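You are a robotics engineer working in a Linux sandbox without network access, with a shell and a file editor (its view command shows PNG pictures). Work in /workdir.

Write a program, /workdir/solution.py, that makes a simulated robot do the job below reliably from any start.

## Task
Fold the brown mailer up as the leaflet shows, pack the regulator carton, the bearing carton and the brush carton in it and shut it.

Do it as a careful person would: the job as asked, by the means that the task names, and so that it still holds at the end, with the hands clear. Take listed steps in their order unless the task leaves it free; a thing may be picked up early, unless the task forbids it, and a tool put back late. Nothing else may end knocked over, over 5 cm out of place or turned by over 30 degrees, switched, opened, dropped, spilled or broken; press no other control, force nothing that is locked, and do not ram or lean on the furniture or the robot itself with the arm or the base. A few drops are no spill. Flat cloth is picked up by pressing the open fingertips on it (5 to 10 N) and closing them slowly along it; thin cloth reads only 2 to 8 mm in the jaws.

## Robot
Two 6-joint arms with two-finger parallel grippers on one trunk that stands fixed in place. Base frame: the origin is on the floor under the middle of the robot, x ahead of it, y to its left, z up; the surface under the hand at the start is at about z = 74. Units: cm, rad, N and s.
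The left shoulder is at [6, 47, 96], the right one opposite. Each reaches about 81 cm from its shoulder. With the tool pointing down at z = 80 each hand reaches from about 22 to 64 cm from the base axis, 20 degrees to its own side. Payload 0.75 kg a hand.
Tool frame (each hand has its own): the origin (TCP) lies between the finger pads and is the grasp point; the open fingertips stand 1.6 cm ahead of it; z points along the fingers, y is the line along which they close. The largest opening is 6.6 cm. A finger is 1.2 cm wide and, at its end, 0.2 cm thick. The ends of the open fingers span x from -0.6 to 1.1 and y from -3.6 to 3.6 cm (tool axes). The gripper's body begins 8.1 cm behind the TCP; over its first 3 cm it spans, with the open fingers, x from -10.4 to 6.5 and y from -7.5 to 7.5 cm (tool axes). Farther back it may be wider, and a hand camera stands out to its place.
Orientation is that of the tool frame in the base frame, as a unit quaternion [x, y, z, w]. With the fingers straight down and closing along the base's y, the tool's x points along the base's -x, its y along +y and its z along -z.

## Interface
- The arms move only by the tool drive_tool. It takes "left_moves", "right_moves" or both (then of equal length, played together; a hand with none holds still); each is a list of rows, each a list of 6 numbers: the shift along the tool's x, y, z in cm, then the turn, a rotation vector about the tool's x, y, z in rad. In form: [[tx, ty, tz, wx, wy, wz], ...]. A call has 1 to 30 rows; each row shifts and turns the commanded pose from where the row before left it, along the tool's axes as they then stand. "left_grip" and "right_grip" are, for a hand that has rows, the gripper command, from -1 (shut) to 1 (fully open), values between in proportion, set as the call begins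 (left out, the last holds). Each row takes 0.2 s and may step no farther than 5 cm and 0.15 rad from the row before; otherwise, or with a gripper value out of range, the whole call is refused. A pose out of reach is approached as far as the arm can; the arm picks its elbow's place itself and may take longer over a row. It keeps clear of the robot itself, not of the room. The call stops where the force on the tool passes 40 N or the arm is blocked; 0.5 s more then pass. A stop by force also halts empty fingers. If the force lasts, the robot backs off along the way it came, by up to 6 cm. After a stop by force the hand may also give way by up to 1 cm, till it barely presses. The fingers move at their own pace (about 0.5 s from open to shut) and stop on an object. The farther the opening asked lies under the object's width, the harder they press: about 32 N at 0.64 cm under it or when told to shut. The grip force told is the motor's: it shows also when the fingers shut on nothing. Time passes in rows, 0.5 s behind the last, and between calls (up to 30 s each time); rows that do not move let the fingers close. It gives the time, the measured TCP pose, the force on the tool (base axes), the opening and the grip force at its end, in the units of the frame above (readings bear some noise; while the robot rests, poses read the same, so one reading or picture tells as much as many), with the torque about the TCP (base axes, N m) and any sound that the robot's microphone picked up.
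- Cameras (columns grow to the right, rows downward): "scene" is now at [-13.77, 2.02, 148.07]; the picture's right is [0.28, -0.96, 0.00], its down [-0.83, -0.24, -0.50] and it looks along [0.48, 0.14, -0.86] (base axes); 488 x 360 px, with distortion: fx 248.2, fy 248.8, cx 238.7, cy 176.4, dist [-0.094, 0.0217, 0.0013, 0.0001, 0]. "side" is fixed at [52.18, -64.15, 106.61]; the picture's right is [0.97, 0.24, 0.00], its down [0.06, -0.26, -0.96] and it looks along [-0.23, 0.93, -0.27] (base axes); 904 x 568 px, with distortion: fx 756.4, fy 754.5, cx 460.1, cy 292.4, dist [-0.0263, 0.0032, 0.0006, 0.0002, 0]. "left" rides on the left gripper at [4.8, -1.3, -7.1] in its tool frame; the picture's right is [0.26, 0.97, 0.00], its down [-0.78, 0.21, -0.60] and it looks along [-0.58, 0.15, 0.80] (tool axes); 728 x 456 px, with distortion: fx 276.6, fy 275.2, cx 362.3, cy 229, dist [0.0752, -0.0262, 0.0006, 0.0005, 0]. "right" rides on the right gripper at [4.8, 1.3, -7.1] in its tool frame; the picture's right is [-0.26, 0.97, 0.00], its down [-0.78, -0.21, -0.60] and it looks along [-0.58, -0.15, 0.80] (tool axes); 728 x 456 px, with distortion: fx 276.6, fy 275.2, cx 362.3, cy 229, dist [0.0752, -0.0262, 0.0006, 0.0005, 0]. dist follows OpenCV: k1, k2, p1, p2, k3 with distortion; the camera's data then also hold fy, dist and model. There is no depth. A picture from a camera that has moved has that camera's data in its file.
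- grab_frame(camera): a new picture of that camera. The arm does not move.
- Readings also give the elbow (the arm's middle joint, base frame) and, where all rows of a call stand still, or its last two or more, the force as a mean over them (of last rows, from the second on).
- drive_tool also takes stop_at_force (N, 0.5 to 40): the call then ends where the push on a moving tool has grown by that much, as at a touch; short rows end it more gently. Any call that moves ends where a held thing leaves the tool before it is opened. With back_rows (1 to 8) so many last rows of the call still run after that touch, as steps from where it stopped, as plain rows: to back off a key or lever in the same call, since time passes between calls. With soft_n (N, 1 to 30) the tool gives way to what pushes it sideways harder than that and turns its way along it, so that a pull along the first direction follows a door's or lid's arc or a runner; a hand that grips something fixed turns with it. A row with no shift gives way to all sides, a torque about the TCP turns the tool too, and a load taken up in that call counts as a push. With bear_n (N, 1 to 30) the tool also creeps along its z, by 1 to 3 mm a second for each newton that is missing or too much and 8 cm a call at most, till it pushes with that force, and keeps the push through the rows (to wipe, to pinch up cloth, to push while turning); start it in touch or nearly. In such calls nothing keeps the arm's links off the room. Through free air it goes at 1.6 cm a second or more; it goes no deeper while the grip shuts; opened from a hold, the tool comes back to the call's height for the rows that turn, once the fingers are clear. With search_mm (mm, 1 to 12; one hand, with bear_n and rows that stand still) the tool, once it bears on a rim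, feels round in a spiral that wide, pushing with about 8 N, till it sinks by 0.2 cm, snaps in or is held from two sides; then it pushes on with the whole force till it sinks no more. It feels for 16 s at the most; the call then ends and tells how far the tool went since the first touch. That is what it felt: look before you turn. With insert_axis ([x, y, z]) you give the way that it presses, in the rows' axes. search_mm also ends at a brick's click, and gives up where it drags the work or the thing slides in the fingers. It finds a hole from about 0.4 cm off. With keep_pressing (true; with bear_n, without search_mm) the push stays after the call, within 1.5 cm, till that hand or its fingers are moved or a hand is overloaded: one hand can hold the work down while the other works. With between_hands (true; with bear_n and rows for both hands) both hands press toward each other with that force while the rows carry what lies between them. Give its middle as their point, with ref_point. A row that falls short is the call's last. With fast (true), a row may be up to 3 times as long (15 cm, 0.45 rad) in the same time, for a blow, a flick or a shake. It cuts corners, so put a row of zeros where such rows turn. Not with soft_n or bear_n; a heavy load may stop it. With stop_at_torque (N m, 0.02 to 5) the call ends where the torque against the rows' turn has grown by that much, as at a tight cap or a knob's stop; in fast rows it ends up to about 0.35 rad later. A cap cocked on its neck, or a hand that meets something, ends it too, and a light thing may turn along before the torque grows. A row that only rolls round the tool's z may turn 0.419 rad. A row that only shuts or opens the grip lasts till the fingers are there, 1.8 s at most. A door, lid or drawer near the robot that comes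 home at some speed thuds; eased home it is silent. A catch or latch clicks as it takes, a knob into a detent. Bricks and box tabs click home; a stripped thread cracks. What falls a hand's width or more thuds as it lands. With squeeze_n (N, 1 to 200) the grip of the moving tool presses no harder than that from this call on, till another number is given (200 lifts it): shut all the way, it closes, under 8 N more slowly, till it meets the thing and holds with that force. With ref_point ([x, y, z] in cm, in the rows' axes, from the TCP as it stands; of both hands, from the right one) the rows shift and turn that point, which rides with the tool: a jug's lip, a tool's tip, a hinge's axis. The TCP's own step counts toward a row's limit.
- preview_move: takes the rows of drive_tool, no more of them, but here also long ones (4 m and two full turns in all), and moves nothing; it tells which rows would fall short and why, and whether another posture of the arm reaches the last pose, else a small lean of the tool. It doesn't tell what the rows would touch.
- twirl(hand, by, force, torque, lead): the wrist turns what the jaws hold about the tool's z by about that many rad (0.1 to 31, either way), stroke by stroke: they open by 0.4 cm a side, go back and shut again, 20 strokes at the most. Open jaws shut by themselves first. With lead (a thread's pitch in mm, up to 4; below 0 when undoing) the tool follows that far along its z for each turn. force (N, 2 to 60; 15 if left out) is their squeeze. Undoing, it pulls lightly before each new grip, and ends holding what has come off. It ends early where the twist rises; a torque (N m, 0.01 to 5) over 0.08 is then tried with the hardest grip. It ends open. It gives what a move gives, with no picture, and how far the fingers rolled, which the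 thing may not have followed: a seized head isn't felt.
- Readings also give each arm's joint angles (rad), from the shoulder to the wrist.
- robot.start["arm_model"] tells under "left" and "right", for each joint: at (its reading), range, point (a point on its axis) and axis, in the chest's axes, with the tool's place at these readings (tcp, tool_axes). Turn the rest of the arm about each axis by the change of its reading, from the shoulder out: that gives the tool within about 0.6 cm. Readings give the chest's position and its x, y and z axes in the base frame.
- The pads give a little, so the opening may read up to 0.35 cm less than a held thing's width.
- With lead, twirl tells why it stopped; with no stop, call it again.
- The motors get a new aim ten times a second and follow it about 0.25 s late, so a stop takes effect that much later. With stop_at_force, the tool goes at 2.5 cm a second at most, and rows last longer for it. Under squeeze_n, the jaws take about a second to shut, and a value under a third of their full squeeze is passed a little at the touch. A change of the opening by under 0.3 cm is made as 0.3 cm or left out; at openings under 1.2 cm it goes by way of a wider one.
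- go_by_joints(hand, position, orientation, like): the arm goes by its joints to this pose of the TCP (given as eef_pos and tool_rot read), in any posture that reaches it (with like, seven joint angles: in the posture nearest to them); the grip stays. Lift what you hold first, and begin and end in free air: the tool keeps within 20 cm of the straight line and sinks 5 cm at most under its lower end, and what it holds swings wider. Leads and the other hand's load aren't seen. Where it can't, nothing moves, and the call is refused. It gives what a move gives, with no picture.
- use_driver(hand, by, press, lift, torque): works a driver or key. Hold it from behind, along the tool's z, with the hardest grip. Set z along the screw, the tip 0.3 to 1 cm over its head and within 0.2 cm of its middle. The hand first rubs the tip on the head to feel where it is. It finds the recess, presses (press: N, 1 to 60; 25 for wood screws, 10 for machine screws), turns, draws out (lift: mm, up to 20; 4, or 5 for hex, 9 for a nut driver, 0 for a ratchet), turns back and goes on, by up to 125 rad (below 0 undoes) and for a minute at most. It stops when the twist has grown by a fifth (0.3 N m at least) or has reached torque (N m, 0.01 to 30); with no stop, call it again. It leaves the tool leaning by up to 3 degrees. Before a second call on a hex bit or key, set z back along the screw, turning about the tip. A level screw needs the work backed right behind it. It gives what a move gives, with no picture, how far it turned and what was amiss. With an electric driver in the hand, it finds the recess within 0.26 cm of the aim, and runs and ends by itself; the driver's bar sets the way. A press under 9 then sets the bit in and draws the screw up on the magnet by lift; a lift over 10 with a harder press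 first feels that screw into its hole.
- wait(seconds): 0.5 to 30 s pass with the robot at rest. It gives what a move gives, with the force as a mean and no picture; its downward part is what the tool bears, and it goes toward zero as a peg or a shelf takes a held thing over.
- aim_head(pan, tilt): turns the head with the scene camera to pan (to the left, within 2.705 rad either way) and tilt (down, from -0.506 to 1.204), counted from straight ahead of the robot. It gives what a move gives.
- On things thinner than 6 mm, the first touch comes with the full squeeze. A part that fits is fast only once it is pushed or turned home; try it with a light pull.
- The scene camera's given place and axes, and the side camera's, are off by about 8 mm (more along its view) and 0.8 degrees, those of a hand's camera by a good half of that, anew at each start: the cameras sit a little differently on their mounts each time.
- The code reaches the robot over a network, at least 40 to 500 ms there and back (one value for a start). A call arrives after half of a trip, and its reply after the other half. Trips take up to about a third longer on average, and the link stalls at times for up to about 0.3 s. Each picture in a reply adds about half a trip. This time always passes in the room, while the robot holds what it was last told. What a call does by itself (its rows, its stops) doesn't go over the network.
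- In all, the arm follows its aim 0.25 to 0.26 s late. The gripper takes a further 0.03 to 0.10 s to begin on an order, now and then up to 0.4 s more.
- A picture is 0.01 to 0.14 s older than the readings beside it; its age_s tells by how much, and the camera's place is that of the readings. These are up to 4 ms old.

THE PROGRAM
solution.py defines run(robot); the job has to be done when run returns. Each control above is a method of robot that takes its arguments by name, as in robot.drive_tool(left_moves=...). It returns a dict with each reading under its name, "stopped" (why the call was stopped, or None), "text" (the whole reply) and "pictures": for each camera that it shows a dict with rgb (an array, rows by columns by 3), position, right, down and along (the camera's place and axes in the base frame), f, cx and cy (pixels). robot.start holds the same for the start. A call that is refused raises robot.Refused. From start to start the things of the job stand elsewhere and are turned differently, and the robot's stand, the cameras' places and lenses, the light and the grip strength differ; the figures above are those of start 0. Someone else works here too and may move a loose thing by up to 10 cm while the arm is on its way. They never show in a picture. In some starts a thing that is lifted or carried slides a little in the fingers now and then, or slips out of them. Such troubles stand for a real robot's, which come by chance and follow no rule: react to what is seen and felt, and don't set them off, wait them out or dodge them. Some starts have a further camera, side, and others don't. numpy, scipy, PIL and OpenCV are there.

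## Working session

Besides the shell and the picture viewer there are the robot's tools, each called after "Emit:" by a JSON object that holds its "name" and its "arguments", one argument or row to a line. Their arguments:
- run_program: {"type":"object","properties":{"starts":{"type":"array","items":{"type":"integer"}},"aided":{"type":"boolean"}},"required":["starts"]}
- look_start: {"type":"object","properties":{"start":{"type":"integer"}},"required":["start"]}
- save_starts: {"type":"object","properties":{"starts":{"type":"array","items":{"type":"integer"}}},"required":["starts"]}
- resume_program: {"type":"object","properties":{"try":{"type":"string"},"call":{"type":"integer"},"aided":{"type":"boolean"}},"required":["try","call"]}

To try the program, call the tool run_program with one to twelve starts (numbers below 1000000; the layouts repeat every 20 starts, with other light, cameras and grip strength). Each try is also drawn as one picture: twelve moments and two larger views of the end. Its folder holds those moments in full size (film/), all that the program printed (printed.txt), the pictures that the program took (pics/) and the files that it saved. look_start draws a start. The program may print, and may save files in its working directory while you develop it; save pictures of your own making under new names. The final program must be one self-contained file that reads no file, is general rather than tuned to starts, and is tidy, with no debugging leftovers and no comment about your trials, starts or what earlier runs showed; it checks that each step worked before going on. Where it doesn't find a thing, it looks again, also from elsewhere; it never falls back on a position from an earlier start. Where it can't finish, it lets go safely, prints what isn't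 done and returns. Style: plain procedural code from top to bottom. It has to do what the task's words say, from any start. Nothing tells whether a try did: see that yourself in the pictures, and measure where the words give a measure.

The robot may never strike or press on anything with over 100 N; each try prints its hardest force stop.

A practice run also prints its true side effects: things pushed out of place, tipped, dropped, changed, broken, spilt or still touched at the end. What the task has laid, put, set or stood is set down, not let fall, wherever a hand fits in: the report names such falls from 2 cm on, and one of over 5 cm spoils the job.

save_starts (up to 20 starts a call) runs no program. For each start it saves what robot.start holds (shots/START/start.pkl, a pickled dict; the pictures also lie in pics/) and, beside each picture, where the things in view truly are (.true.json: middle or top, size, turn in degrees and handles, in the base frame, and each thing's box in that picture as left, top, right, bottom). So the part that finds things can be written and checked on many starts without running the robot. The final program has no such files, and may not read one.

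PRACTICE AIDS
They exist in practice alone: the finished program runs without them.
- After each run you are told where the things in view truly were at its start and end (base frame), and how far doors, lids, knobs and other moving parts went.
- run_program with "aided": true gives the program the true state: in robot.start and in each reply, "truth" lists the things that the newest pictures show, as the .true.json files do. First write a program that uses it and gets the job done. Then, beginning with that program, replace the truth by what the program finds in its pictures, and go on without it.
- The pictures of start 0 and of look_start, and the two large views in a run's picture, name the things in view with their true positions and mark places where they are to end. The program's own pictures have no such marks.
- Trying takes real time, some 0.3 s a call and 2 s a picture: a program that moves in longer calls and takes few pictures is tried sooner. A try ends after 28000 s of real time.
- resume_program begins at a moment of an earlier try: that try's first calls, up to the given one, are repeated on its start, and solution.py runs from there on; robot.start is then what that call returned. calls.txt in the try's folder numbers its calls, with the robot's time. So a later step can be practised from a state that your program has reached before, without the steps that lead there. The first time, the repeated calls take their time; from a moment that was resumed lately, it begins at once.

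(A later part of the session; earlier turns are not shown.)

Emit:
{"name": "run_program", "arguments": {
  "starts": [2,4],
  "aided": true
}}

```text
start 2: the program ran to its end; ended at 996 s after 447 calls; force stops 0; side effects: none; picture: runs/065_start2/film.png
truly, at the start (base frame, cm): brown mailer middle [38.8, 20.9, 74.1], turned -12.0 degrees; regulator carton middle [47.6, -6.7, 75.0], turned 156.0 degrees; brown mailer inside top [38.9, 21.3, 74.3], turned -12.0 degrees; bearing carton middle [64.0, 9.5, 74.8], turned 22.0 degrees; brush carton middle [56.7, 1.9, 74.8], turned -107.0 degrees; brown mailer front wall middle [36.9, 12.0, 74.1], turned to 0.0 degrees (shut 90.0, open 0.0); brown mailer right front ear middle [47.8, 9.9, 74.1], turned to -0.0 degrees (shut 90.0, open 0.0); brown mailer back wall middle [40.6, 29.8, 74.1], turned to -0.0 degrees (shut 90.0, open 0.0); brown mailer left back ear middle [29.8, 31.9, 74.1], turned to 0.0 degrees (shut 90.0, open 0.0); brown mailer left front ear middle [26.2, 14.3, 74.1], turned to -0.0 degrees (shut 90.0, open 0.0); brown mailer left outer wall middle [26.7, 23.4, 74.1], turned to -0.0 degrees (shut 90.0, open 0.0); brown mailer lid middle [42.4, 38.6, 74.1], turned to -0.0 degrees (shut 90.0, open 0.0); brown mailer left lid wing middle [32.4, 40.6, 74.1], turned to 0.0 degrees (shut 90.0, open 0.0); brown mailer left wall top middle [23.0, 24.1, 74.1], turned to 0.0 degrees (shut 90.0, open 0.0); brown mailer right back ear middle [51.4, 27.5, 74.1], turned to 0.0 degrees (shut 90.0, open 0.0); brown mailer left inner wall middle [19.4, 24.9, 74.1], turned to 0.0 degrees (shut 90.0, open 0.0)
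truly, at the end (base frame, cm): brown mailer middle [36.3, 1.5, 74.1], turned -89.0 degrees; regulator carton middle [35.6, 3.3, 75.3], turned -178.0 degrees; brown mailer inside top [36.7, 1.5, 74.3], turned -89.0 degrees; bearing carton middle [34.8, 4.6, 77.1], turned 2.0 degrees; brush carton middle [56.5, 2.5, 74.8], turned -93.0 degrees; brown mailer lid middle [42.0, 1.6, 86.5], turned to 0.5 degrees (shut 90.0, open 0.0); brown mailer left lid wing middle [41.9, 11.8, 86.5], turned to 0.8 degrees (shut 90.0, open 0.0); brown mailer tuck flap middle [41.5, 1.6, 95.1], turned to 10.8 degrees (shut 90.0, open 0.0); brown mailer back wall middle [42.0, 1.6, 77.6], turned to 89.3 degrees (shut 90.0, open 0.0); brown mailer right lid wing middle [42.1, -8.7, 86.5], turned to -0.7 degrees (shut 90.0, open 0.0); brown mailer left back ear middle [39.4, 10.1, 77.5], turned to 89.5 degrees (shut 90.0, open 0.0); brown mailer right back ear middle [39.5, -6.9, 77.5], turned to 89.5 degrees (shut 90.0, open 0.0); brown mailer left wall top middle [36.2, 10.1, 81.1], turned to 79.9 degrees (shut 90.0, open 0.0); brown mailer left inner wall middle [36.2, 9.7, 77.8], turned to 99.4 degrees (shut 90.0, open 0.0); brown mailer right wall top middle [36.3, -7.0, 81.1], turned to 80.3 degrees (shut 90.0, open 0.0); brown mailer left outer wall middle [36.2, 10.4, 77.6], turned to 89.7 degrees (shut 90.0, open 0.0)
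truly, parts that move: brown mailer front wall turns from 90 (shut) to 0 (open) degrees: 0 at the start, 0 to 146.8 on the way, 89.8 at the end; brown mailer right front ear turns from 90 (shut) to 0 (open) degrees: -0 at the start, -20.9 to 153.3 on the way, 89.5 at the end; brown mailer back wall turns from 90 (shut) to 0 (open) degrees: -0 at the start, -0 to 153.2 on the way, 89.3 at the end; brown mailer left back ear turns from 90 (shut) to 0 (open) degrees: 0 at the start, -42.5 to 169.6 on the way, 89.5 at the end; brown mailer left front ear turns from 90 (shut) to 0 (open) degrees: -0 at the start, -20.9 to 166.8 on the way, 89.5 at the end; brown mailer left outer wall turns from 90 (shut) to 0 (open) degrees: -0 at the start, -0.2 to 90.3 on the way, 89.7 at the end; brown mailer lid turns from 90 (shut) to 0 (open) degrees: -0 at the start, -0.6 to 11.3 on the way, 0.5 at the end; brown mailer left lid wing turns from 90 (shut) to 0 (open) degrees: 0 at the start, 0 to 1.1 on the way, 0.8 at the end

start 4: the program ran to its end; ended at 716 s after 281 calls; force stops 1, the hardest at 40 N; side effects: none; picture: runs/065_start4/film.png
truly, at the start (base frame, cm): brown mailer middle [34.0, 11.1, 74.1], turned -37.0 degrees; regulator carton middle [57.8, -4.1, 75.0], turned 32.0 degrees; brown mailer inside top [34.3, 11.4, 74.3], turned -37.0 degrees; bearing carton middle [66.3, 16.4, 74.8], turned 69.0 degrees; brush carton middle [62.5, 7.0, 74.8], turned 99.0 degrees; brown mailer right front ear middle [37.5, -2.7, 74.1], turned to -0.0 degrees (shut 90.0, open 0.0); brown mailer front wall middle [28.6, 3.8, 74.1], turned to -0.0 degrees (shut 90.0, open 0.0); brown mailer right outer wall middle [43.9, 3.7, 74.1], turned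 to -0.0 degrees (shut 90.0, open 0.0); brown mailer right wall top middle [46.9, 1.4, 74.1], turned to 0.0 degrees (shut 90.0, open 0.0); brown mailer right inner wall middle [49.9, -0.8, 74.1], turned to 0.0 degrees (shut 90.0, open 0.0); brown mailer back wall middle [39.5, 18.4, 74.1], turned to -0.0 degrees (shut 90.0, open 0.0); brown mailer left back ear middle [30.5, 24.8, 74.1], turned to 0.0 degrees (shut 90.0, open 0.0); brown mailer lid middle [44.8, 25.5, 74.1], turned to -0.0 degrees (shut 90.0, open 0.0); brown mailer left lid wing middle [36.6, 31.6, 74.1], turned to 0.0 degrees (shut 90.0, open 0.0); brown mailer left outer wall middle [24.2, 18.4, 74.1], turned to -0.0 degrees (shut 90.0, open 0.0); brown mailer right back ear middle [48.2, 11.7, 74.1], turned to 0.0 degrees (shut 90.0, open 0.0)
truly, at the end (base frame, cm): brown mailer middle [42.8, 9.3, 74.1], turned -89.0 degrees; regulator carton middle [56.3, -7.2, 75.0], turned 67.0 degrees; brown mailer inside top [43.2, 9.3, 74.3], turned -89.0 degrees; bearing carton middle [66.3, 16.4, 74.8], turned 69.0 degrees; brush carton middle [62.5, 7.0, 74.8], turned 99.0 degrees; brown mailer front wall middle [33.7, 9.2, 74.2], turned to 0.1 degrees (shut 90.0, open 0.0); brown mailer left front ear middle [33.7, 20.2, 74.2], turned to 0.9 degrees (shut 90.0, open 0.0); brown mailer left outer wall middle [42.7, 21.6, 74.2], turned to 0.1 degrees (shut 90.0, open 0.0); brown mailer right front ear middle [34.0, -1.8, 74.2], turned to 0.7 degrees (shut 90.0, open 0.0); brown mailer right inner wall middle [43.0, -10.4, 74.9], turned to 12.7 degrees (shut 90.0, open 0.0); brown mailer left wall top middle [42.6, 25.4, 74.2], turned to -0.2 degrees (shut 90.0, open 0.0); brown mailer back wall middle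 [50.8, 9.4, 76.7], turned to 46.8 degrees (shut 90.0, open 0.0); brown mailer right wall top middle [43.0, -6.8, 74.2], turned to -0.1 degrees (shut 90.0, open 0.0); brown mailer left back ear middle [50.6, 20.4, 76.6], turned to -0.0 degrees (shut 90.0, open 0.0); brown mailer right outer wall middle [42.9, -3.0, 74.2], turned to 0.0 degrees (shut 90.0, open 0.0); brown mailer left inner wall middle [42.6, 28.9, 75.2], turned to 18.1 degrees (shut 90.0, open 0.0)
truly, parts that move: brown mailer right front ear turns from 90 (shut) to 0 (open) degrees: -0 at the start, -0 to 1 on the way, 0.7 at the end; brown mailer front wall turns from 90 (shut) to 0 (open) degrees: -0 at the start, -0 to 1.6 on the way, 0.1 at the end; brown mailer right outer wall turns from 90 (shut) to 0 (open) degrees: -0 at the start, -2 to 0.9 on the way, 0 at the end; brown mailer right wall top turns from 90 (shut) to 0 (open) degrees: 0 at the start, -0.1 to 12.6 on the way, -0.1 at the end; brown mailer right inner wall turns from 90 (shut) to 0 (open) degrees: 0 at the start, 0 to 36 on the way, 12.7 at the end; brown mailer back wall turns from 90 (shut) to 0 (open) degrees: -0 at the start, -0.1 to 118.8 on the way, 46.8 at the end; brown mailer left back ear turns from 90 (shut) to 0 (open) degrees: 0 at the start, 0 to 0 on the way, -0 at the end; brown mailer lid turns from 90 (shut) to 0 (open) degrees: -0 at the start, -0.8 to 10.9 on the way, -0.7 at the end
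```

```bash
cd /workdir && grep -nE 'MARK|FAILED|REJECTED|CHANGED|LOST|STOP|REFUSED|in tray' runs/065_start2/log.txt | cut -c1-260; echo; grep -nE 'MARK|FAILED|REJECTED|CHANGED|LOST|STOP|REFUSED|in tray' runs/065_start4/log.txt | cut -c1-260
```

```text
27:MARK 1 find the mailer | call 26 t 63.1 @38.8,20.9,74.1 -12/0 
69:MARK 2 move the cartons out of its way | call 66 t 136.2 @38.8,20.9,74.1 -12/0 
96:MARK 3 take the blank by its tuck flap | call 93 t 202.7 @29.7,17.6,74.9 -89/4 bw=4 l=6 tf=80 
124:MARK 4 bring it to the folding place | call 119 t 249.9 @38.9,8.2,74.1 -91/0 bw=53 tf=13 
169:MARK 5 pry up its side and front panels | call 165 t 357.0 @39.0,9.6,74.1 -92/0 fw=18 bw=47 liw=14 tf=13 riw=13 
193:MARK 6 fold the back wall up | call 187 t 395.9 @38.4,9.7,74.2 -90/0 fw=18 bw=89 lbe=-42 rbe=-23 liw=15 tf=11 rwt=2 riw=13 
213:MARK 7 fold the front wall up | call 207 t 447.2 @38.4,9.7,74.2 -90/0 fw=84 rfe=-8 bw=88 lbe=-23 lfe=-8 rbe=-23 liw=15 tf=11 rwt=2 riw=13 
227:MARK 8 fold the left ears in | call 219 t 478.9 @38.4,9.6,74.2 -90/0 fw=70 rfe=-8 bw=75 lbe=87 lfe=86 rbe=-23 liw=15 tf=11 rwt=2 riw=13 
248:MARK 9 fold the right ears in | call 239 t 532.7 @38.4,9.7,74.2 -90/0 fw=89 rfe=83 bw=64 lbe=87 lfe=86 rbe=80 liw=15 tf=11 riw=12 
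299:MARK 10 roll and lock the right wall | call 287 t 636.0 @38.1,9.5,74.2 -92/0 fw=89 rfe=90 bw=88 lbe=87 lfe=86 rbe=90 liw=15 tf=11 row=90 rwt=80 riw=99 
343:MARK 11 roll and lock the left wall | call 331 t 737.8 @37.9,9.7,74.1 -90/0 fw=90 rfe=90 bw=88 lbe=90 lfe=90 low=90 lwt=80 rbe=90 liw=99 tf=11 row=90 rwt=80 riw=99 
354:MARK 12 bring the tray to the packing place | call 342 t 762.3 @36.3,1.5,74.1 -89/0 fw=90 rfe=90 bw=89 lbe=90 lfe=90 low=90 lwt=80 rbe=90 liw=99 tf=11 row=90 rwt=80 riw=99 
374: view 46 in tray regulator 16.54 
376:MARK 13 pack the regulator carton | call 365 t 815.2 @36.3,1.5,74.1 -89/0 fw=90 rfe=90 bw=89 lbe=90 lfe=90 low=90 lwt=80 rbe=90 liw=99 tf=11 row=90 rwt=80 riw=99 
404:CARTON LOST
405: view 53 in tray bearing 0.02 
426:PICK FAILED
444: view 59 in tray bearing 10.55 
446:MARK 14 pack the bearing carton | call 431 t 962.6 @36.3,1.5,74.1 -89/0 fw=90 rfe=90 bw=89 lbe=90 lfe=90 low=90 lwt=80 rbe=90 liw=99 tf=11 row=90 rwt=80 riw=99 
456:REFUSED travel:796 row 1 steps farther than a row can; nothing moved
457:441 travel:796 l [-0.4 20. 3.6] e [18.6 23. -2.8] F [0 1 -2] w 3.77 STOP
458:FAILED [('<lambda>', 1957), ('pack', 1186), ('<lambda>', 36), ('_', 88), ('put', 1079)] Stuck('the way with the brush carton is blocked')
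459:442 let_go:1935 l [-0.1 20.3 2.] e [0.3 0.3 1.4] F [2 4 -1] w 3.77 bru[56.5, 2.5, 76.0]-92/1 stopped in row 10 (left hand): the force on the tool changed by as much as was asked; the commanded pose now lies on the row's lin STOP

27:MARK 1 find the mailer | call 25 t 69.7 @34.0,11.1,74.1 -37/0 
51:MARK 2 move the cartons out of its way | call 49 t 127.2 @34.0,11.1,74.1 -37/0 
95:MARK 3 take the blank by its tuck flap | call 93 t 238.7 @29.9,17.3,75.1 -89/5 bw=4 l=5 tf=80 
123:MARK 4 bring it to the folding place | call 119 t 293.7 @39.1,8.0,74.1 -90/0 bw=54 tf=13 rlw=5 
171:168 rock:1227 l [-3.1 -8.2 1.2] e [-0.1 -1. -2.1] F [0 1 6] w 5.51 stopped in row 6 (left hand): the force on the tool passed its limit at 40 N (the readings are from after the stop); the commanded STOP
273:FAILED [('pry_panels', 1421), ('pry', 1265)] Stuck('the front wall does not come off the bench')
```

```bash
cd /workdir && sed -n 376,462p runs/065_start2/log.txt | cut -c1-200; echo; sed -n 123,273p runs/065_start4/log.txt | cut -c1-170
```

```text
MARK 13 pack the regulator carton | call 365 t 815.2 @36.3,1.5,74.1 -89/0 fw=90 rfe=90 bw=89 lbe=90 lfe=90 low=90 lwt=80 rbe=90 liw=99 tf=11 row=90 rwt=80 riw=99 
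366 travel:796 r [34. -7.2 22.1] e [-0.1 -0.2 0.1] F [-1 3 1] w 6.59 
367 travel:796 l [-9.1 25.7 7.6] e [-0.1 -0. -0.3] F [-4 -4 1] w 6.59 bea[59.1, 12.8, 74.8]59/0 
 view 47 approach:1037 left bearing 0.14 [58.69 13.27 59.06] true ([58.6, 13.2, 74.8], 59.0)
369 approach:1039 l [-10.9 22.3 11.8] e [-0.3 -0. -0.8] F [4 5 -2] w 6.59 bea[55.7, 15.2, 74.8]59/0 
 view 48 approach:1040 left bearing -1.0 False true ([55.7, 15.2, 74.8], 59.0)
371 approach:1041 l [-8.7 25.6 8.3] e [0.4 -0.1 0.4] F [-4 -4 0] w 6.59 
372 travel:796 l [-31.9 -5.4 22.1] e [-0.1 -0.1 0.1] F [3 3 1] w 6.59 
 view 49 seek:902 scene bearing -0.39 [57.23 16.42 12.86] true ([55.7, 15.2, 74.8], 59.0)
374 seek:905 r [26.2 -0.7 22.1] e [-0.1 0. 0.1] F [-1 3 1] w 6.59 
 view 50 seek:906 right bearing -1.0 False true ([55.7, 15.2, 74.8], 59.0)
376 seek:907 r [34.2 -7. 21.9] e [0.1 0. -0.1] F [1 -2 -1] w 6.59 
377 seek:905 l [-23.7 0.7 22.2] e [-0. 0.2 0.2] F [1 3 0] w 6.59 
 view 51 seek:906 left bearing 0.73 [55.78 15.45 58.84] true ([55.7, 15.2, 74.8], 59.0)
379 seek:907 l [-31.9 -5.3 22.] e [-0.1 -0. 0.] F [-2 -2 -2] w 6.59 
380 travel:796 l [-14. 19.2 8.5] e [0.1 -0. -0.2] F [-4 -5 1] w 6.59 
 view 52 approach:1037 left bearing 0.81 [55.75 15.28 58.96] true ([55.7, 15.2, 74.8], 59.0)
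 pick bearing hand=left lean=12 mount=-1 tilt=0 None
382 pick:1060 l [-13.3 20.3 4.3] e [0.1 0.2 0.1] F [-4 -4 0] w 6.59 
383 pick:1060 l [-13.4 19.9 2.5] e [-0. -0.2 -0.2] F [-1 -1 0] w 6.59 
384 pick:1060 l [-13.4 20. 1.6] e [0. -0.1 -0.1] F [-1 -1 2] w 6.59 
385 pick:1060 l [-13.3 20.1 0.7] e [0.1 -0. -0.] F [0 0 2] w 6.59 
386 pick:1062 l [-13.3 20.1 0.7] e [-0. 0.1 0.] F [-3 -4 1] w 4.51 
387 pick:1064 l [-13.6 20. 4.8] e [-0.2 -0.1 -0.5] F [1 1 -2] w 4.62 bea[55.5, 15.3, 78.6]59/1 
390 travel:796 l [-19. -2.8 5.3] e [0. 0.2 0.1] F [-2 -3 2] w 0.0 bea[55.5, 15.6, 74.8]58/0 
390 travel:796 l [-19. -2.8 5.3] e [0. 0.2 0.1] F [-2 -3 2] w 0.0 
391 put:1076 l [-2.8 -1.4 8.6] e [-0. 0.1 -0.2] F [-4 -2 0] w 0.0 
392 put:1091 l [-2.6 -1.4 8.6] e [0.2 0.1 -0.2] F [1 0 0] w 5.25 
CARTON LOST
 view 53 in tray bearing 0.02 
394 pack:1188 l [-19.3 -3.1 5.2] e [-0.3 -0.1 0.] F [1 0 1] w 5.25 
395 travel:796 l [-31.1 -5.4 22.] e [-0. -0.2 -0.] F [1 2 0] w 6.59 
 view 54 seek:902 scene bearing -0.39 [56.75 17.6 182.38] true ([55.5, 15.6, 74.8], 58.0)
397 seek:905 r [27.1 -1.3 22.1] e [0. -0.1 0.1] F [-1 2 0] w 6.59 
 view 55 seek:906 right bearing -1.0 False true ([55.5, 15.6, 74.8], 58.0)
399 seek:907 r [34.8 -7.5 22.] e [-0. 0. -0.] F [2 -2 -1] w 6.59 
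400 seek:905 l [-23.1 0.7 22.] e [-0.2 0.2 0.] F [0 4 1] w 6.59 
 view 56 seek:906 left bearing 0.73 [55.46 15.87 57.67] true ([55.5, 15.6, 74.8], 58.0)
402 seek:907 l [-31.2 -5.2 22.] e [-0.1 -0. -0.] F [-1 -2 -2] w 6.59 
403 travel:796 l [-13.1 19.8 8.4] e [-0.1 0.1 -0.3] F [-5 -7 0] w 6.59 
 view 57 approach:1037 left bearing 0.75 [55.39 15.77 58.24] true ([55.5, 15.6, 74.8], 58.0)
 pick bearing hand=left lean=0 mount=-1 tilt=0 None
405 pick:1060 l [-12.9 19.6 4.2] e [0.1 0. 0.] F [0 1 1] w 6.59 
406 pick:1060 l [-12.9 19.4 2.7] e [0.1 -0.2 0.1] F [1 1 1] w 6.59 
407 pick:1060 l [-13. 19.2 1.2] e [-0. -0.3 -0.4] F [-4 -5 1] w 6.59 
408 pick:1060 l [-13. 19.4 0.4] e [-0. -0.2 -0.2] F [-4 -7 0] w 6.59 
409 pick:1062 l [-12.9 19.8 0.8] e [0.1 0.4 0.4] F [-3 -4 0] w 4.51 bea[55.7, 15.6, 75.3]58/1 
411 pick:1064 l [-13. 19.6 5.] e [0. 0. -0.3] F [3 4 0] w 0.0 bea[55.6, 15.7, 74.8]58/0 
411 pick:1064 l [-13. 19.6 5.] e [0. 0. -0.3] F [3 4 0] w 0.0 
412 pick:1067 l [-13.1 19.3 7.7] e [-0.1 -0.3 -1.] F [1 1 -1] w 6.59 
PICK FAILED
413 travel:796 l [-12.9 19.7 8.8] e [0.1 0.1 0.2] F [2 3 -1] w 6.59 
 view 58 approach:1037 left bearing 0.75 [55.46 15.85 58.] true ([55.6, 15.7, 74.8], 58.0)
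 pick bearing hand=left lean=0 mount=-1 tilt=0 None
415 pick:1060 l [-13.1 19.7 4.5] e [-0. 0.1 0.3] F [0 1 2] w 6.59 
416 pick:1060 l [-13.2 19.6 2.5] e [-0.1 -0. -0.1] F [0 -2 2] w 6.59 
417 pick:1060 l [-13.3 19.5 1.4] e [-0.2 -0.2 -0.2] F [-5 -6 1] w 6.59 
418 pick:1060 l [-13.1 19.8 0.7] e [-0.1 0.1 0.1] F [-2 -2 1] w 6.59 
419 pick:1062 l [-13. 19.9 0.9] e [0.1 0.1 0.2] F [-5 -8 0] w 4.51 
420 pick:1064 l [-12.9 19.5 4.6] e [0.2 -0.2 -0.7] F [0 1 -3] w 4.51 bea[55.3, 15.4, 78.7]58/1 
422 travel:796 l [-19. -2.7 5.2] e [-0. 0.3 0.3] F [0 1 1] w 4.51 bea[33.1, 20.8, 79.4]2/1 
423 put:1076 l [-2.8 -1.4 8.6] e [-0. 0.1 0.1] F [-3 -3 0] w 4.51 bea[34.8, 4.6, 82.7]2/1 
424 put:1081 l [-2.7 -1.6 7.3] e [0.1 -0.1 0.] F [2 0 2] w 4.51 bea[34.7, 4.6, 81.4]2/0 
425 put:1081 l [-2.8 -1.6 4.6] e [-0. -0.1 -0.1] F [1 1 1] w 4.51 bea[34.6, 4.7, 78.7]2/0 
426 put:1081 l [-3.1 -1.7 3.5] e [-0.3 -0.2 -0.3] F [-2 -2 0] w 4.51 bea[34.5, 4.9, 77.6]2/1 
427 put:1081 l [-2.7 -1.4 3.1] e [0.1 0.1 0.1] F [0 -1 1] w 4.51 
428 put:1089 l [-2.7 -1.4 5.] e [0.1 0.1 -0.2] F [0 0 -2] w 5.22 bea[34.8, 4.6, 77.1]2/0 
429 put:1091 l [-2.7 -1.4 8.3] e [0.1 0.1 -0.2] F [0 0 -2] w 5.22 
 view 59 in tray bearing 10.55 
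431 pack:1188 l [-18.9 -3. 5.1] e [0.1 -0. 0.2] F [0 0 2] w 5.22 
MARK 14 pack the bearing carton | call 431 t 962.6 @36.3,1.5,74.1 -89/0 fw=90 rfe=90 bw=89 lbe=90 lfe=90 low=90 lwt=80 rbe=90 liw=99 tf=11 row=90 rwt=80 riw=99 
434 travel:796 l [-2.2 19.8 8.1] e [0.1 0.2 -0.1] F [-5 -7 2] w 6.59 
 view 60 approach:1037 left brush 0.7 [56.79 2.1 253.38] true ([56.7, 1.9, 74.8], -107.0)
 pick brush hand=left lean=30 mount=1 tilt=-8 None
436 pick:1060 l [0.2 20.5 4.1] e [-0.2 -0. -0.3] F [-5 -7 1] w 5.81 
437 pick:1060 l [0.5 20.6 2.8] e [0.1 0.1 -0.1] F [-4 -5 1] w 5.81 
438 pick:1060 l [0.8 20.7 2.5] e [0.5 0.2 0.7] F [1 1 1] w 5.81 
439 pick:1060 l [0.5 20.4 0.8] e [0.2 -0.1 -0.1] F [-3 -3 2] w 5.81 
440 pick:1062 l [0.5 20.3 0.8] e [-0.1 -0. -0.] F [-2 -2 3] w 3.77 
441 pick:1064 l [-0.4 20. 3.6] e [-0.8 -0.5 -1.9] F [0 1 -2] w 3.77 bru[56.2, 2.8, 77.6]-93/2 
REFUSED travel:796 row 1 steps farther than a row can; nothing moved
441 travel:796 l [-0.4 20. 3.6] e [18.6 23. -2.8] F [0 1 -2] w 3.77 STOP
FAILED [('<lambda>', 1957), ('pack', 1186), ('<lambda>', 36), ('_', 88), ('put', 1079)] Stuck('the way with the brush carton is blocked')
442 let_go:1935 l [-0.1 20.3 2.] e [0.3 0.3 1.4] F [2 4 -1] w 3.77 bru[56.5, 2.5, 76.0]-92/1 stopped in row 10 (left hand): the force on the tool changed by as much as was asked; the commanded pose no
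443 let_go:1936 l [-0.1 20.3 2.] e [-0. 0. 0.] F [2 1 -1] w 5.77 bru[56.5, 2.5, 74.8]-93/0 
444 let_go:1937 l [-0.1 20.4 11.7] e [-0. 0.1 -0.3] F [4 5 -1] w 5.77 
445 let_go:1936 r [34.8 -7.4 22.1] e [0. -0. 0.] F [0 -2 -1] w 6.59 

MARK 4 bring it to the folding place | call 119 t 293.7 @39.1,8.0,74.1 -90/0 bw=54 tf=13 rlw=5 
120 glance:843 r [21. -2.4 15.2] e [-0. 0.1 0.2] F [-3 3 0] w 6.54 
 view 23 glance:845 right wrong=1.4 [38.77 8.09 -89.7] back=53.3 lid=2.0 tuck=12.4 right_inner=1.7 err [-0.33 0.09 0.3] 
122 bend_overhang:1244 r [25.1 -3.5 9.4] e [-0.4 -0. 0.4] F [0 1 2] w 6.54 
123 bend_overhang:1245 r [24.4 -3.2 3.2] e [-0.1 0.3 0.2] F [1 -2 2] w 6.54 
124 bend_overhang:1246 r [20.4 -3.5 1.] e [0. 0. -0.2] F [1 -2 1] w 6.54 
125 bend_overhang:1247 r [20.5 -3.8 1.7] e [0.2 -0.3 -0.5] F [-1 1 -3] w 6.54 
126 bend_overhang:1248 r [20.4 -3.7 2.2] e [0.1 -0.2 -0.1] F [-2 1 -1] w 0.2 rwt=11 riw=14 l=-1 
127 bend_overhang:1249 r [19.2 -3.6 3.5] e [-0. -0.1 -0.1] F [2 -2 1] w 0.2 riw=36 
128 bend_overhang:1250 r [24.1 -3.6 6.3] e [0.1 -0.1 -0.3] F [-1 3 -3] w 6.56 @39.1,9.1,74.2 -91/0 rwt=0 riw=14 
129 glance:843 r [21.1 -2.6 14.9] e [0.1 -0.1 -0.1] F [-1 0 -3] w 6.56 
 view 24 glance:845 right wrong=1.7 [38.73 9.03 -90.46] back=48.6 lid=2.0 tuck=12.4 right_inner=12.9 err [-0.37 -0.07 0.54] 
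131 glance:843 l [-20.9 -2.5 15.2] e [0.1 0. 0.2] F [1 5 -1] w 6.6 
 view 25 glance:845 left wrong=0.2 [38.66 8.84 -90.53] back=47.9 lid=2.0 tuck=12.4 left_inner=-0.1 err [-0.44 -0.26 0.47] 
133 pry:1263 l [-20.2 -1.1 7.1] e [-0. 0.1 0.1] F [-2 -3 0] w 6.6 
134 rock:1215 l [-20.2 -1.2 3.1] e [0.1 -0. -0.] F [0 2 1] w 6.6 
135 rock:1215 l [-20.3 -1.2 2.] e [-0. -0. 0.] F [0 2 2] w 6.6 
136 rock:1215 l [-20.4 -1.2 1.1] e [-0.1 0. -0.] F [0 1 2] w 6.6 
137 rock:1216 l [-20.4 -1.2 0.3] e [-0.1 0. 0.1] F [-2 -1 11] w 6.58 
138 rock:1217 l [-20.4 -1.2 0.3] e [-0. 0. -0.] F [-1 0 16] w 6.58 
139 rock:1218 l [-20.4 -1.2 0.3] e [0. -0. -0.] F [0 -1 14] w 6.36 
140 rock:1227 l [-19.1 -1.1 3.1] e [0.1 0.1 0.1] F [-6 -3 23] w 6.32 bw=49 liw=48 
141 rock:1229 l [-20.3 -1.2 6.] e [-0. 0. -0.2] F [2 4 -1] w 6.6 liw=18 
142 glance:843 l [-20.9 -2.7 15.1] e [0.1 -0.2 0.1] F [1 4 -1] w 6.6 
 view 26 glance:845 left wrong=0.2 [38.68 8.81 -90.66] back=47.9 lid=2.0 tuck=12.4 left_inner=16.8 err [-0.42 -0.19 0.34] 
144 glance:843 l [-21. -2.6 15.3] e [0. -0.1 0.3] F [0 -3 -1] w 6.6 
 view 27 glance:845 left wrong=0.1 [38.68 8.81 -90.67] back=47.7 lid=2.0 tuck=12.4 front=-0.1 err [-0.42 -0.19 0.33] 
147 pry:1263 l [-3.2 -9.1 6.6] e [-0.2 0.5 -0.4] F [-4 -3 1] w 6.6 
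148 rock:1215 l [-3.1 -9.5 3.1] e [-0.1 0.1 -0.1] F [1 0 1] w 6.6 
149 rock:1215 l [-3.1 -9.6 1.9] e [-0.1 0.1 -0.1] F [1 1 2] w 6.6 
150 rock:1215 l [-3.1 -9.7 1.1] e [-0.1 -0. -0.1] F [1 0 1] w 6.6 
151 rock:1216 l [-3. -9.8 0.3] e [-0. -0.1 0.1] F [-1 -1 10] w 6.58 
152 rock:1217 l [-3. -9.8 0.3] e [0. -0. 0.] F [-3 -1 18] w 6.6 
153 rock:1218 l [-3. -9.6 0.3] e [0. 0.2 0.] F [-1 0 12] w 5.7 
154 rock:1223 l [-2.9 -9.8 0.4] e [0.1 0. 0.1] F [0 0 0] w 6.6 @39.8,9.0,74.1 -90/0 
155 rock:1224 l [-2.8 -9.9 1.6] e [0. -0.1 -0.] F [0 0 -3] w 6.6 
156 rock:1215 l [-3. -9.5 1.3] e [-0. -0. 0.2] F [-3 -2 1] w 6.6 
157 rock:1215 l [-3. -9.3 0.9] e [0. 0.1 0.] F [-3 -2 1] w 6.6 
158 rock:1216 l [-2.8 -9.2 0.3] e [0.2 0.2 0.1] F [-3 -3 9] w 6.58 
159 rock:1217 l [-2.8 -9.2 0.3] e [0. 0. -0.] F [-1 -1 16] w 6.58 
160 rock:1218 l [-2.8 -8.9 0.3] e [-0. 0.3 -0.] F [-1 1 14] w 5.71 
161 rock:1223 l [-2.8 -9. 0.4] e [0.1 0.2 0.] F [-1 0 0] w 6.6 @40.1,9.1,74.1 -90/0 
162 rock:1224 l [-2.9 -9.2 1.2] e [-0.1 -0.2 -0.3] F [0 0 -2] w 6.6 
163 rock:1215 l [-2.9 -8.7 1.3] e [0.1 0.1 0.2] F [-2 -3 2] w 6.6 
164 rock:1215 l [-2.8 -8.5 1.] e [0.2 0.3 0.1] F [-1 -1 1] w 6.6 
165 rock:1216 l [-3. -8.6 0.4] e [0. 0.2 0.2] F [-5 -3 10] w 6.56 
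166 rock:1217 l [-3. -8.6 0.4] e [0. -0. -0.] F [2 2 13] w 6.6 
167 rock:1218 l [-3. -8.5 0.3] e [-0.1 0.1 -0.] F [2 1 13] w 6.04 
168 rock:1227 l [-3.1 -8.2 1.2] e [-0.1 -1. -2.1] F [0 1 6] w 5.51 stopped in row 6 (left hand): the force on the tool passed its limit at 40 N (the readings are from aft
169 rock:1229 l [-3.2 -8.9 5.8] e [-0.2 -0.1 -0.3] F [4 3 -2] w 6.6 
171 glance:843 l [-20.8 -2.8 15.1] e [0.2 -0.3 0.1] F [1 4 -2] w 6.6 
 view 28 glance:845 left wrong=0.3 [39.52 8.86 -89.78] back=46.9 lid=2.0 tuck=12.4 front=-0.4 err [-0.48 -0.24 0.22] 
174 pry:1263 l [-3.2 -9.3 6.9] e [-0.2 0.3 -0.1] F [-4 -3 0] w 6.6 
175 rock:1215 l [-3.2 -9.6 3.2] e [-0.2 0.1 0.] F [1 0 2] w 6.6 
176 rock:1215 l [-3. -9.7 2.] e [-0. 0. -0.] F [1 1 2] w 6.6 
177 rock:1215 l [-3.1 -9.7 0.9] e [-0.1 -0. -0.2] F [-1 0 2] w 6.6 
178 rock:1216 l [-3.2 -9.8 0.3] e [-0.2 -0.1 0.1] F [-5 -3 12] w 6.56 
179 rock:1217 l [-3.2 -9.8 0.3] e [0. -0. 0.] F [-3 -1 14] w 6.58 
180 rock:1218 l [-3.2 -9.5 0.3] e [-0. 0.3 -0.] F [0 1 14] w 5.8 
181 rock:1223 l [-3.1 -9.7 0.4] e [0. 0.1 0.] F [1 0 0] w 6.56 @40.3,9.1,74.1 -89/0 
182 rock:1224 l [-3. -9.8 1.4] e [0.1 -0.1 -0.1] F [0 -1 -2] w 6.56 
183 rock:1215 l [-2.8 -9.2 1.4] e [0.2 0.1 0.3] F [-2 -1 1] w 6.56 
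184 rock:1215 l [-2.7 -9.1 1.1] e [0.3 0.2 0.2] F [-1 -1 1] w 6.56 
185 rock:1216 l [-2.9 -9.3 0.4] e [0.1 0.1 0.2] F [-1 -2 7] w 6.56 
186 rock:1217 l [-2.9 -9.3 0.3] e [-0. -0. -0.] F [1 1 14] w 6.6 
187 rock:1218 l [-3. -9.2 0.4] e [-0.1 0.1 0.] F [1 2 14] w 5.97 
188 rock:1223 l [-2.9 -9.3 0.4] e [-0. -0. 0.] F [0 0 0] w 6.6 @40.7,9.1,74.1 -89/0 
189 rock:1224 l [-3.3 -9.6 1.2] e [-0.4 -0.2 -0.4] F [-1 -1 -2] w 6.6 
190 rock:1215 l [-3. -9.1 1.3] e [0. 0.1 0.2] F [-3 -2 2] w 6.6 
191 rock:1215 l [-2.8 -9. 1.] e [0.2 0.1 0.2] F [-2 -1 2] w 6.6 
192 rock:1216 l [-2.8 -9. 0.3] e [0.2 0.1 0.2] F [-2 -3 9] w 6.58 
193 rock:1217 l [-2.8 -9. 0.3] e [0. -0. -0.] F [1 0 16] w 6.6 
194 rock:1218 l [-2.9 -8.8 0.3] e [-0. 0.2 -0.] F [3 3 15] w 5.98 
195 rock:1227 l [-4.2 -7.1 1.4] e [-1.4 0.4 -1.8] F [-4 -5 1] w 1.14 @40.5,9.2,74.2 -90/0 
196 rock:1229 l [-3.1 -9.4 5.8] e [-0.1 -0.3 -0.3] F [4 4 -1] w 6.6 
198 glance:843 l [-20.9 -2.7 15.1] e [0.1 -0.2 0.1] F [0 4 -2] w 6.6 
 view 29 glance:845 left wrong=0.3 [39.99 8.99 -89.63] back=46.5 lid=2.0 tuck=12.4 front=-0.1 err [-0.51 -0.21 0.37] 
201 pry:1263 l [-3.4 -9.3 6.9] e [-0.4 0.2 -0.1] F [-4 -2 0] w 6.6 
202 rock:1215 l [-3.1 -9.5 3.1] e [-0.1 0.2 -0.1] F [1 0 1] w 6.6 
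203 rock:1215 l [-2.9 -9.7 2.] e [0.1 0. -0.] F [1 1 2] w 6.6 
204 rock:1215 l [-2.9 -9.7 1.2] e [0.1 -0. 0.] F [2 0 2] w 6.6 
205 rock:1216 l [-3.1 -9.8 0.3] e [-0.1 -0.1 0.1] F [-4 -4 14] w 6.54 
206 rock:1217 l [-3.1 -9.8 0.3] e [-0. -0. -0.] F [0 -2 18] w 6.56 
207 rock:1218 l [-3.1 -9.5 0.3] e [0. 0.3 0.] F [-1 0 14] w 5.83 
208 rock:1223 l [-3. -9.6 0.4] e [0.1 0.1 0.] F [0 -1 0] w 6.58 @40.9,9.2,74.1 -89/0 
209 rock:1224 l [-3. -9.7 1.4] e [-0. -0.1 -0.2] F [0 0 -2] w 6.58 
210 rock:1215 l [-3. -9.4 1.3] e [-0. -0. 0.2] F [-3 -2 0] w 6.58 
211 rock:1215 l [-2.7 -9.2 1.] e [0.3 0.2 0.1] F [-2 -1 1] w 6.58 
212 rock:1216 l [-2.9 -9.3 0.3] e [0.1 0.1 0.1] F [-6 -3 10] w 6.54 
213 rock:1217 l [-2.9 -9.3 0.3] e [0. -0. -0.] F [1 -1 14] w 6.56 
214 rock:1218 l [-2.9 -9.1 0.3] e [-0. 0.2 -0.] F [1 1 13] w 5.85 
215 rock:1223 l [-2.8 -9.3 0.4] e [0.1 0. 0.1] F [1 0 0] w 6.54 @41.6,9.1,74.2 -89/0 
216 rock:1224 l [-3.1 -9.5 1.2] e [-0.3 -0.2 -0.4] F [0 0 -3] w 6.54 
217 rock:1215 l [-2.8 -9. 1.3] e [0.2 0. 0.2] F [-4 -2 1] w 6.54 
218 rock:1215 l [-2.5 -8.7 1.1] e [0.5 0.3 0.3] F [-1 0 1] w 6.54 
219 rock:1216 l [-2.8 -8.8 0.3] e [0.2 0.2 0.2] F [-1 -2 8] w 6.53 
220 rock:1217 l [-2.8 -8.8 0.3] e [-0. -0. -0.] F [3 1 15] w 6.54 
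221 rock:1218 l [-2.9 -8.6 0.3] e [-0.1 0.2 -0.] F [4 2 15] w 5.53 
222 rock:1227 l [-4.3 -6.8 1.5] e [-1.4 0.5 -1.9] F [-4 -5 2] w 0.0 @41.4,9.2,74.1 -90/0 
223 rock:1229 l [-3.3 -9.3 5.7] e [-0.3 -0.3 -0.4] F [4 3 -2] w 6.58 
225 glance:843 l [-20.9 -2.7 15.] e [0.1 -0.2 0.] F [1 4 -2] w 6.58 
 view 30 glance:845 left wrong=0.4 [40.92 8.98 -89.59] back=46.0 lid=2.0 tuck=12.4 front=-0.3 err [-0.48 -0.22 0.41] 
228 pry:1263 l [-3.3 -9.3 6.9] e [-0.3 0.2 -0.1] F [-3 -2 0] w 6.58 
229 rock:1215 l [-3. -9.6 3.1] e [0. 0.1 -0.1] F [3 1 1] w 6.58 
230 rock:1215 l [-2.9 -9.6 2.] e [0.1 0. -0.] F [1 1 2] w 6.58 
231 rock:1215 l [-3. -9.7 1.2] e [0. -0. 0.1] F [1 1 2] w 6.58 
232 rock:1216 l [-3.1 -9.7 0.3] e [-0.1 -0.1 0.1] F [-4 -2 15] w 6.51 
233 rock:1217 l [-3.1 -9.8 0.3] e [0. -0. 0.] F [-1 -2 15] w 6.54 
234 rock:1218 l [-3.2 -9.5 0.3] e [-0. 0.2 0.] F [-2 0 14] w 5.81 
235 rock:1223 l [-3. -9.7 0.4] e [0.1 0. 0.1] F [-1 0 0] w 6.56 @42.0,9.2,74.1 -89/0 
236 rock:1224 l [-3.1 -9.7 1.3] e [-0.1 -0. -0.3] F [-1 0 -2] w 6.56 
237 rock:1215 l [-2.9 -9.5 1.2] e [0.1 -0. 0.1] F [-3 -2 1] w 6.56 
238 rock:1215 l [-3. -9.4 0.9] e [-0. 0. 0.] F [-3 -3 2] w 6.56 
239 rock:1216 l [-3.1 -9.4 0.3] e [-0.1 0. 0.1] F [-5 -3 8] w 6.53 
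240 rock:1217 l [-3. -9.4 0.3] e [0. -0. 0.] F [1 1 12] w 6.56 
241 rock:1218 l [-3.2 -9.2 0.4] e [-0.1 0.2 0.] F [-2 0 12] w 5.34 
242 rock:1223 l [-3. -9.4 0.4] e [0. 0. 0.1] F [2 1 0] w 6.56 
243 rock:1224 l [-3.2 -9.4 1.4] e [-0.2 0. -0.2] F [0 1 -3] w 6.56 
244 rock:1215 l [-2.8 -8.8 1.4] e [0.2 0.1 0.3] F [-3 -1 2] w 6.56 
245 rock:1215 l [-2.8 -8.8 1.] e [0.2 0.1 0.1] F [-2 0 2] w 6.56 
246 rock:1216 l [-3. -8.9 0.4] e [0. -0. 0.2] F [-6 -6 13] w 6.53 
247 rock:1217 l [-3. -8.9 0.4] e [0. -0. -0.] F [0 0 15] w 6.54 
248 rock:1218 l [-3. -8.7 0.4] e [-0.1 0.2 -0.] F [-1 1 16] w 5.81 @42.2,9.2,74.2 -90/0 
249 rock:1227 l [-4.4 -6.9 1.5] e [-1.3 0.5 -1.8] F [-5 -6 1] w 0.24 
250 rock:1229 l [-3.2 -9. 5.7] e [-0.2 -0.1 -0.3] F [4 4 -1] w 6.6 bw=47 
252 glance:843 l [-20.8 -2.7 15.1] e [0.2 -0.2 0.1] F [1 3 -1] w 6.6 
 view 31 glance:845 left wrong=0.3 [41.57 9.08 -89.54] back=45.9 lid=2.0 tuck=12.4 front=-0.3 err [-0.53 -0.22 0.46] 
255 pry:1263 l [-3.3 -9.3 6.9] e [-0.3 0.3 -0.1] F [-4 -3 1] w 6.6 
256 rock:1215 l [-3. -9.5 3.1] e [0. 0.2 0.] F [2 1 1] w 6.6 
257 rock:1215 l [-3.1 -9.6 2.] e [-0.1 0. -0.1] F [2 1 1] w 6.6 
258 rock:1215 l [-3.1 -9.7 1.] e [-0.1 -0. -0.1] F [1 0 2] w 6.6 
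259 rock:1216 l [-3. -9.7 0.3] e [-0. -0. 0.1] F [-3 -2 12] w 6.56 
260 rock:1217 l [-3. -9.7 0.3] e [0. -0. -0.] F [-3 -3 15] w 6.56 
261 rock:1218 l [-3.1 -9.6 0.3] e [-0. 0.2 -0.] F [-4 -1 14] w 5.78 
262 rock:1223 l [-3. -9.7 0.4] e [0. 0. 0.] F [-1 -1 1] w 6.56 @42.5,9.2,74.1 -89/0 
263 rock:1224 l [-2.9 -9.7 1.5] e [0.1 -0. -0.1] F [0 0 -3] w 6.56 
264 rock:1215 l [-2.9 -9.4 1.4] e [0.1 0. 0.3] F [-3 -2 1] w 6.56 
265 rock:1215 l [-3. -9.4 0.9] e [0. -0. 0.] F [-3 -2 2] w 6.56 
266 rock:1216 l [-3. -9.4 0.3] e [0. 0. 0.1] F [-5 -4 11] w 6.51 
267 rock:1217 l [-3. -9.4 0.3] e [0. -0. -0.] F [0 -1 14] w 6.54 
268 rock:1218 l [-3. -9.2 0.3] e [-0. 0.2 -0.] F [0 0 13] w 5.71 
269 rock:1223 l [-2.8 -9.3 0.4] e [0.1 0.1 0.1] F [1 1 0] w 6.6 @43.0,9.2,74.1 -90/0 
270 rock:1224 l [-2.9 -9.3 1.4] e [-0.1 -0. -0.2] F [0 -1 -2] w 6.6 
271 rock:1215 l [-3. -9.1 1.3] e [0. -0.1 0.2] F [-3 -1 1] w 6.6 
272 rock:1215 l [-2.8 -8.9 1.] e [0.2 0.1 0.1] F [-2 -2 1] w 6.6 
273 rock:1216 l [-3. -8.9 0.4] e [0. 0.1 0.2] F [-6 -6 13] w 6.54 
274 rock:1217 l [-3. -9. 0.4] e [0. -0. -0.] F [1 0 14] w 6.56 
275 rock:1218 l [-3. -8.7 0.4] e [-0.1 0.3 -0.] F [1 1 14] w 5.7 
276 rock:1227 l [-4.3 -6.8 1.4] e [-1.3 0.5 -1.9] F [-4 -5 2] w 0.02 @42.8,9.3,74.1 -89/0 
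277 rock:1229 l [-3. -9.1 5.7] e [-0. -0.1 -0.4] F [4 4 -1] w 6.56 
FAILED [('pry_panels', 1421), ('pry', 1265)] Stuck('the front wall does not come off the bench')
```

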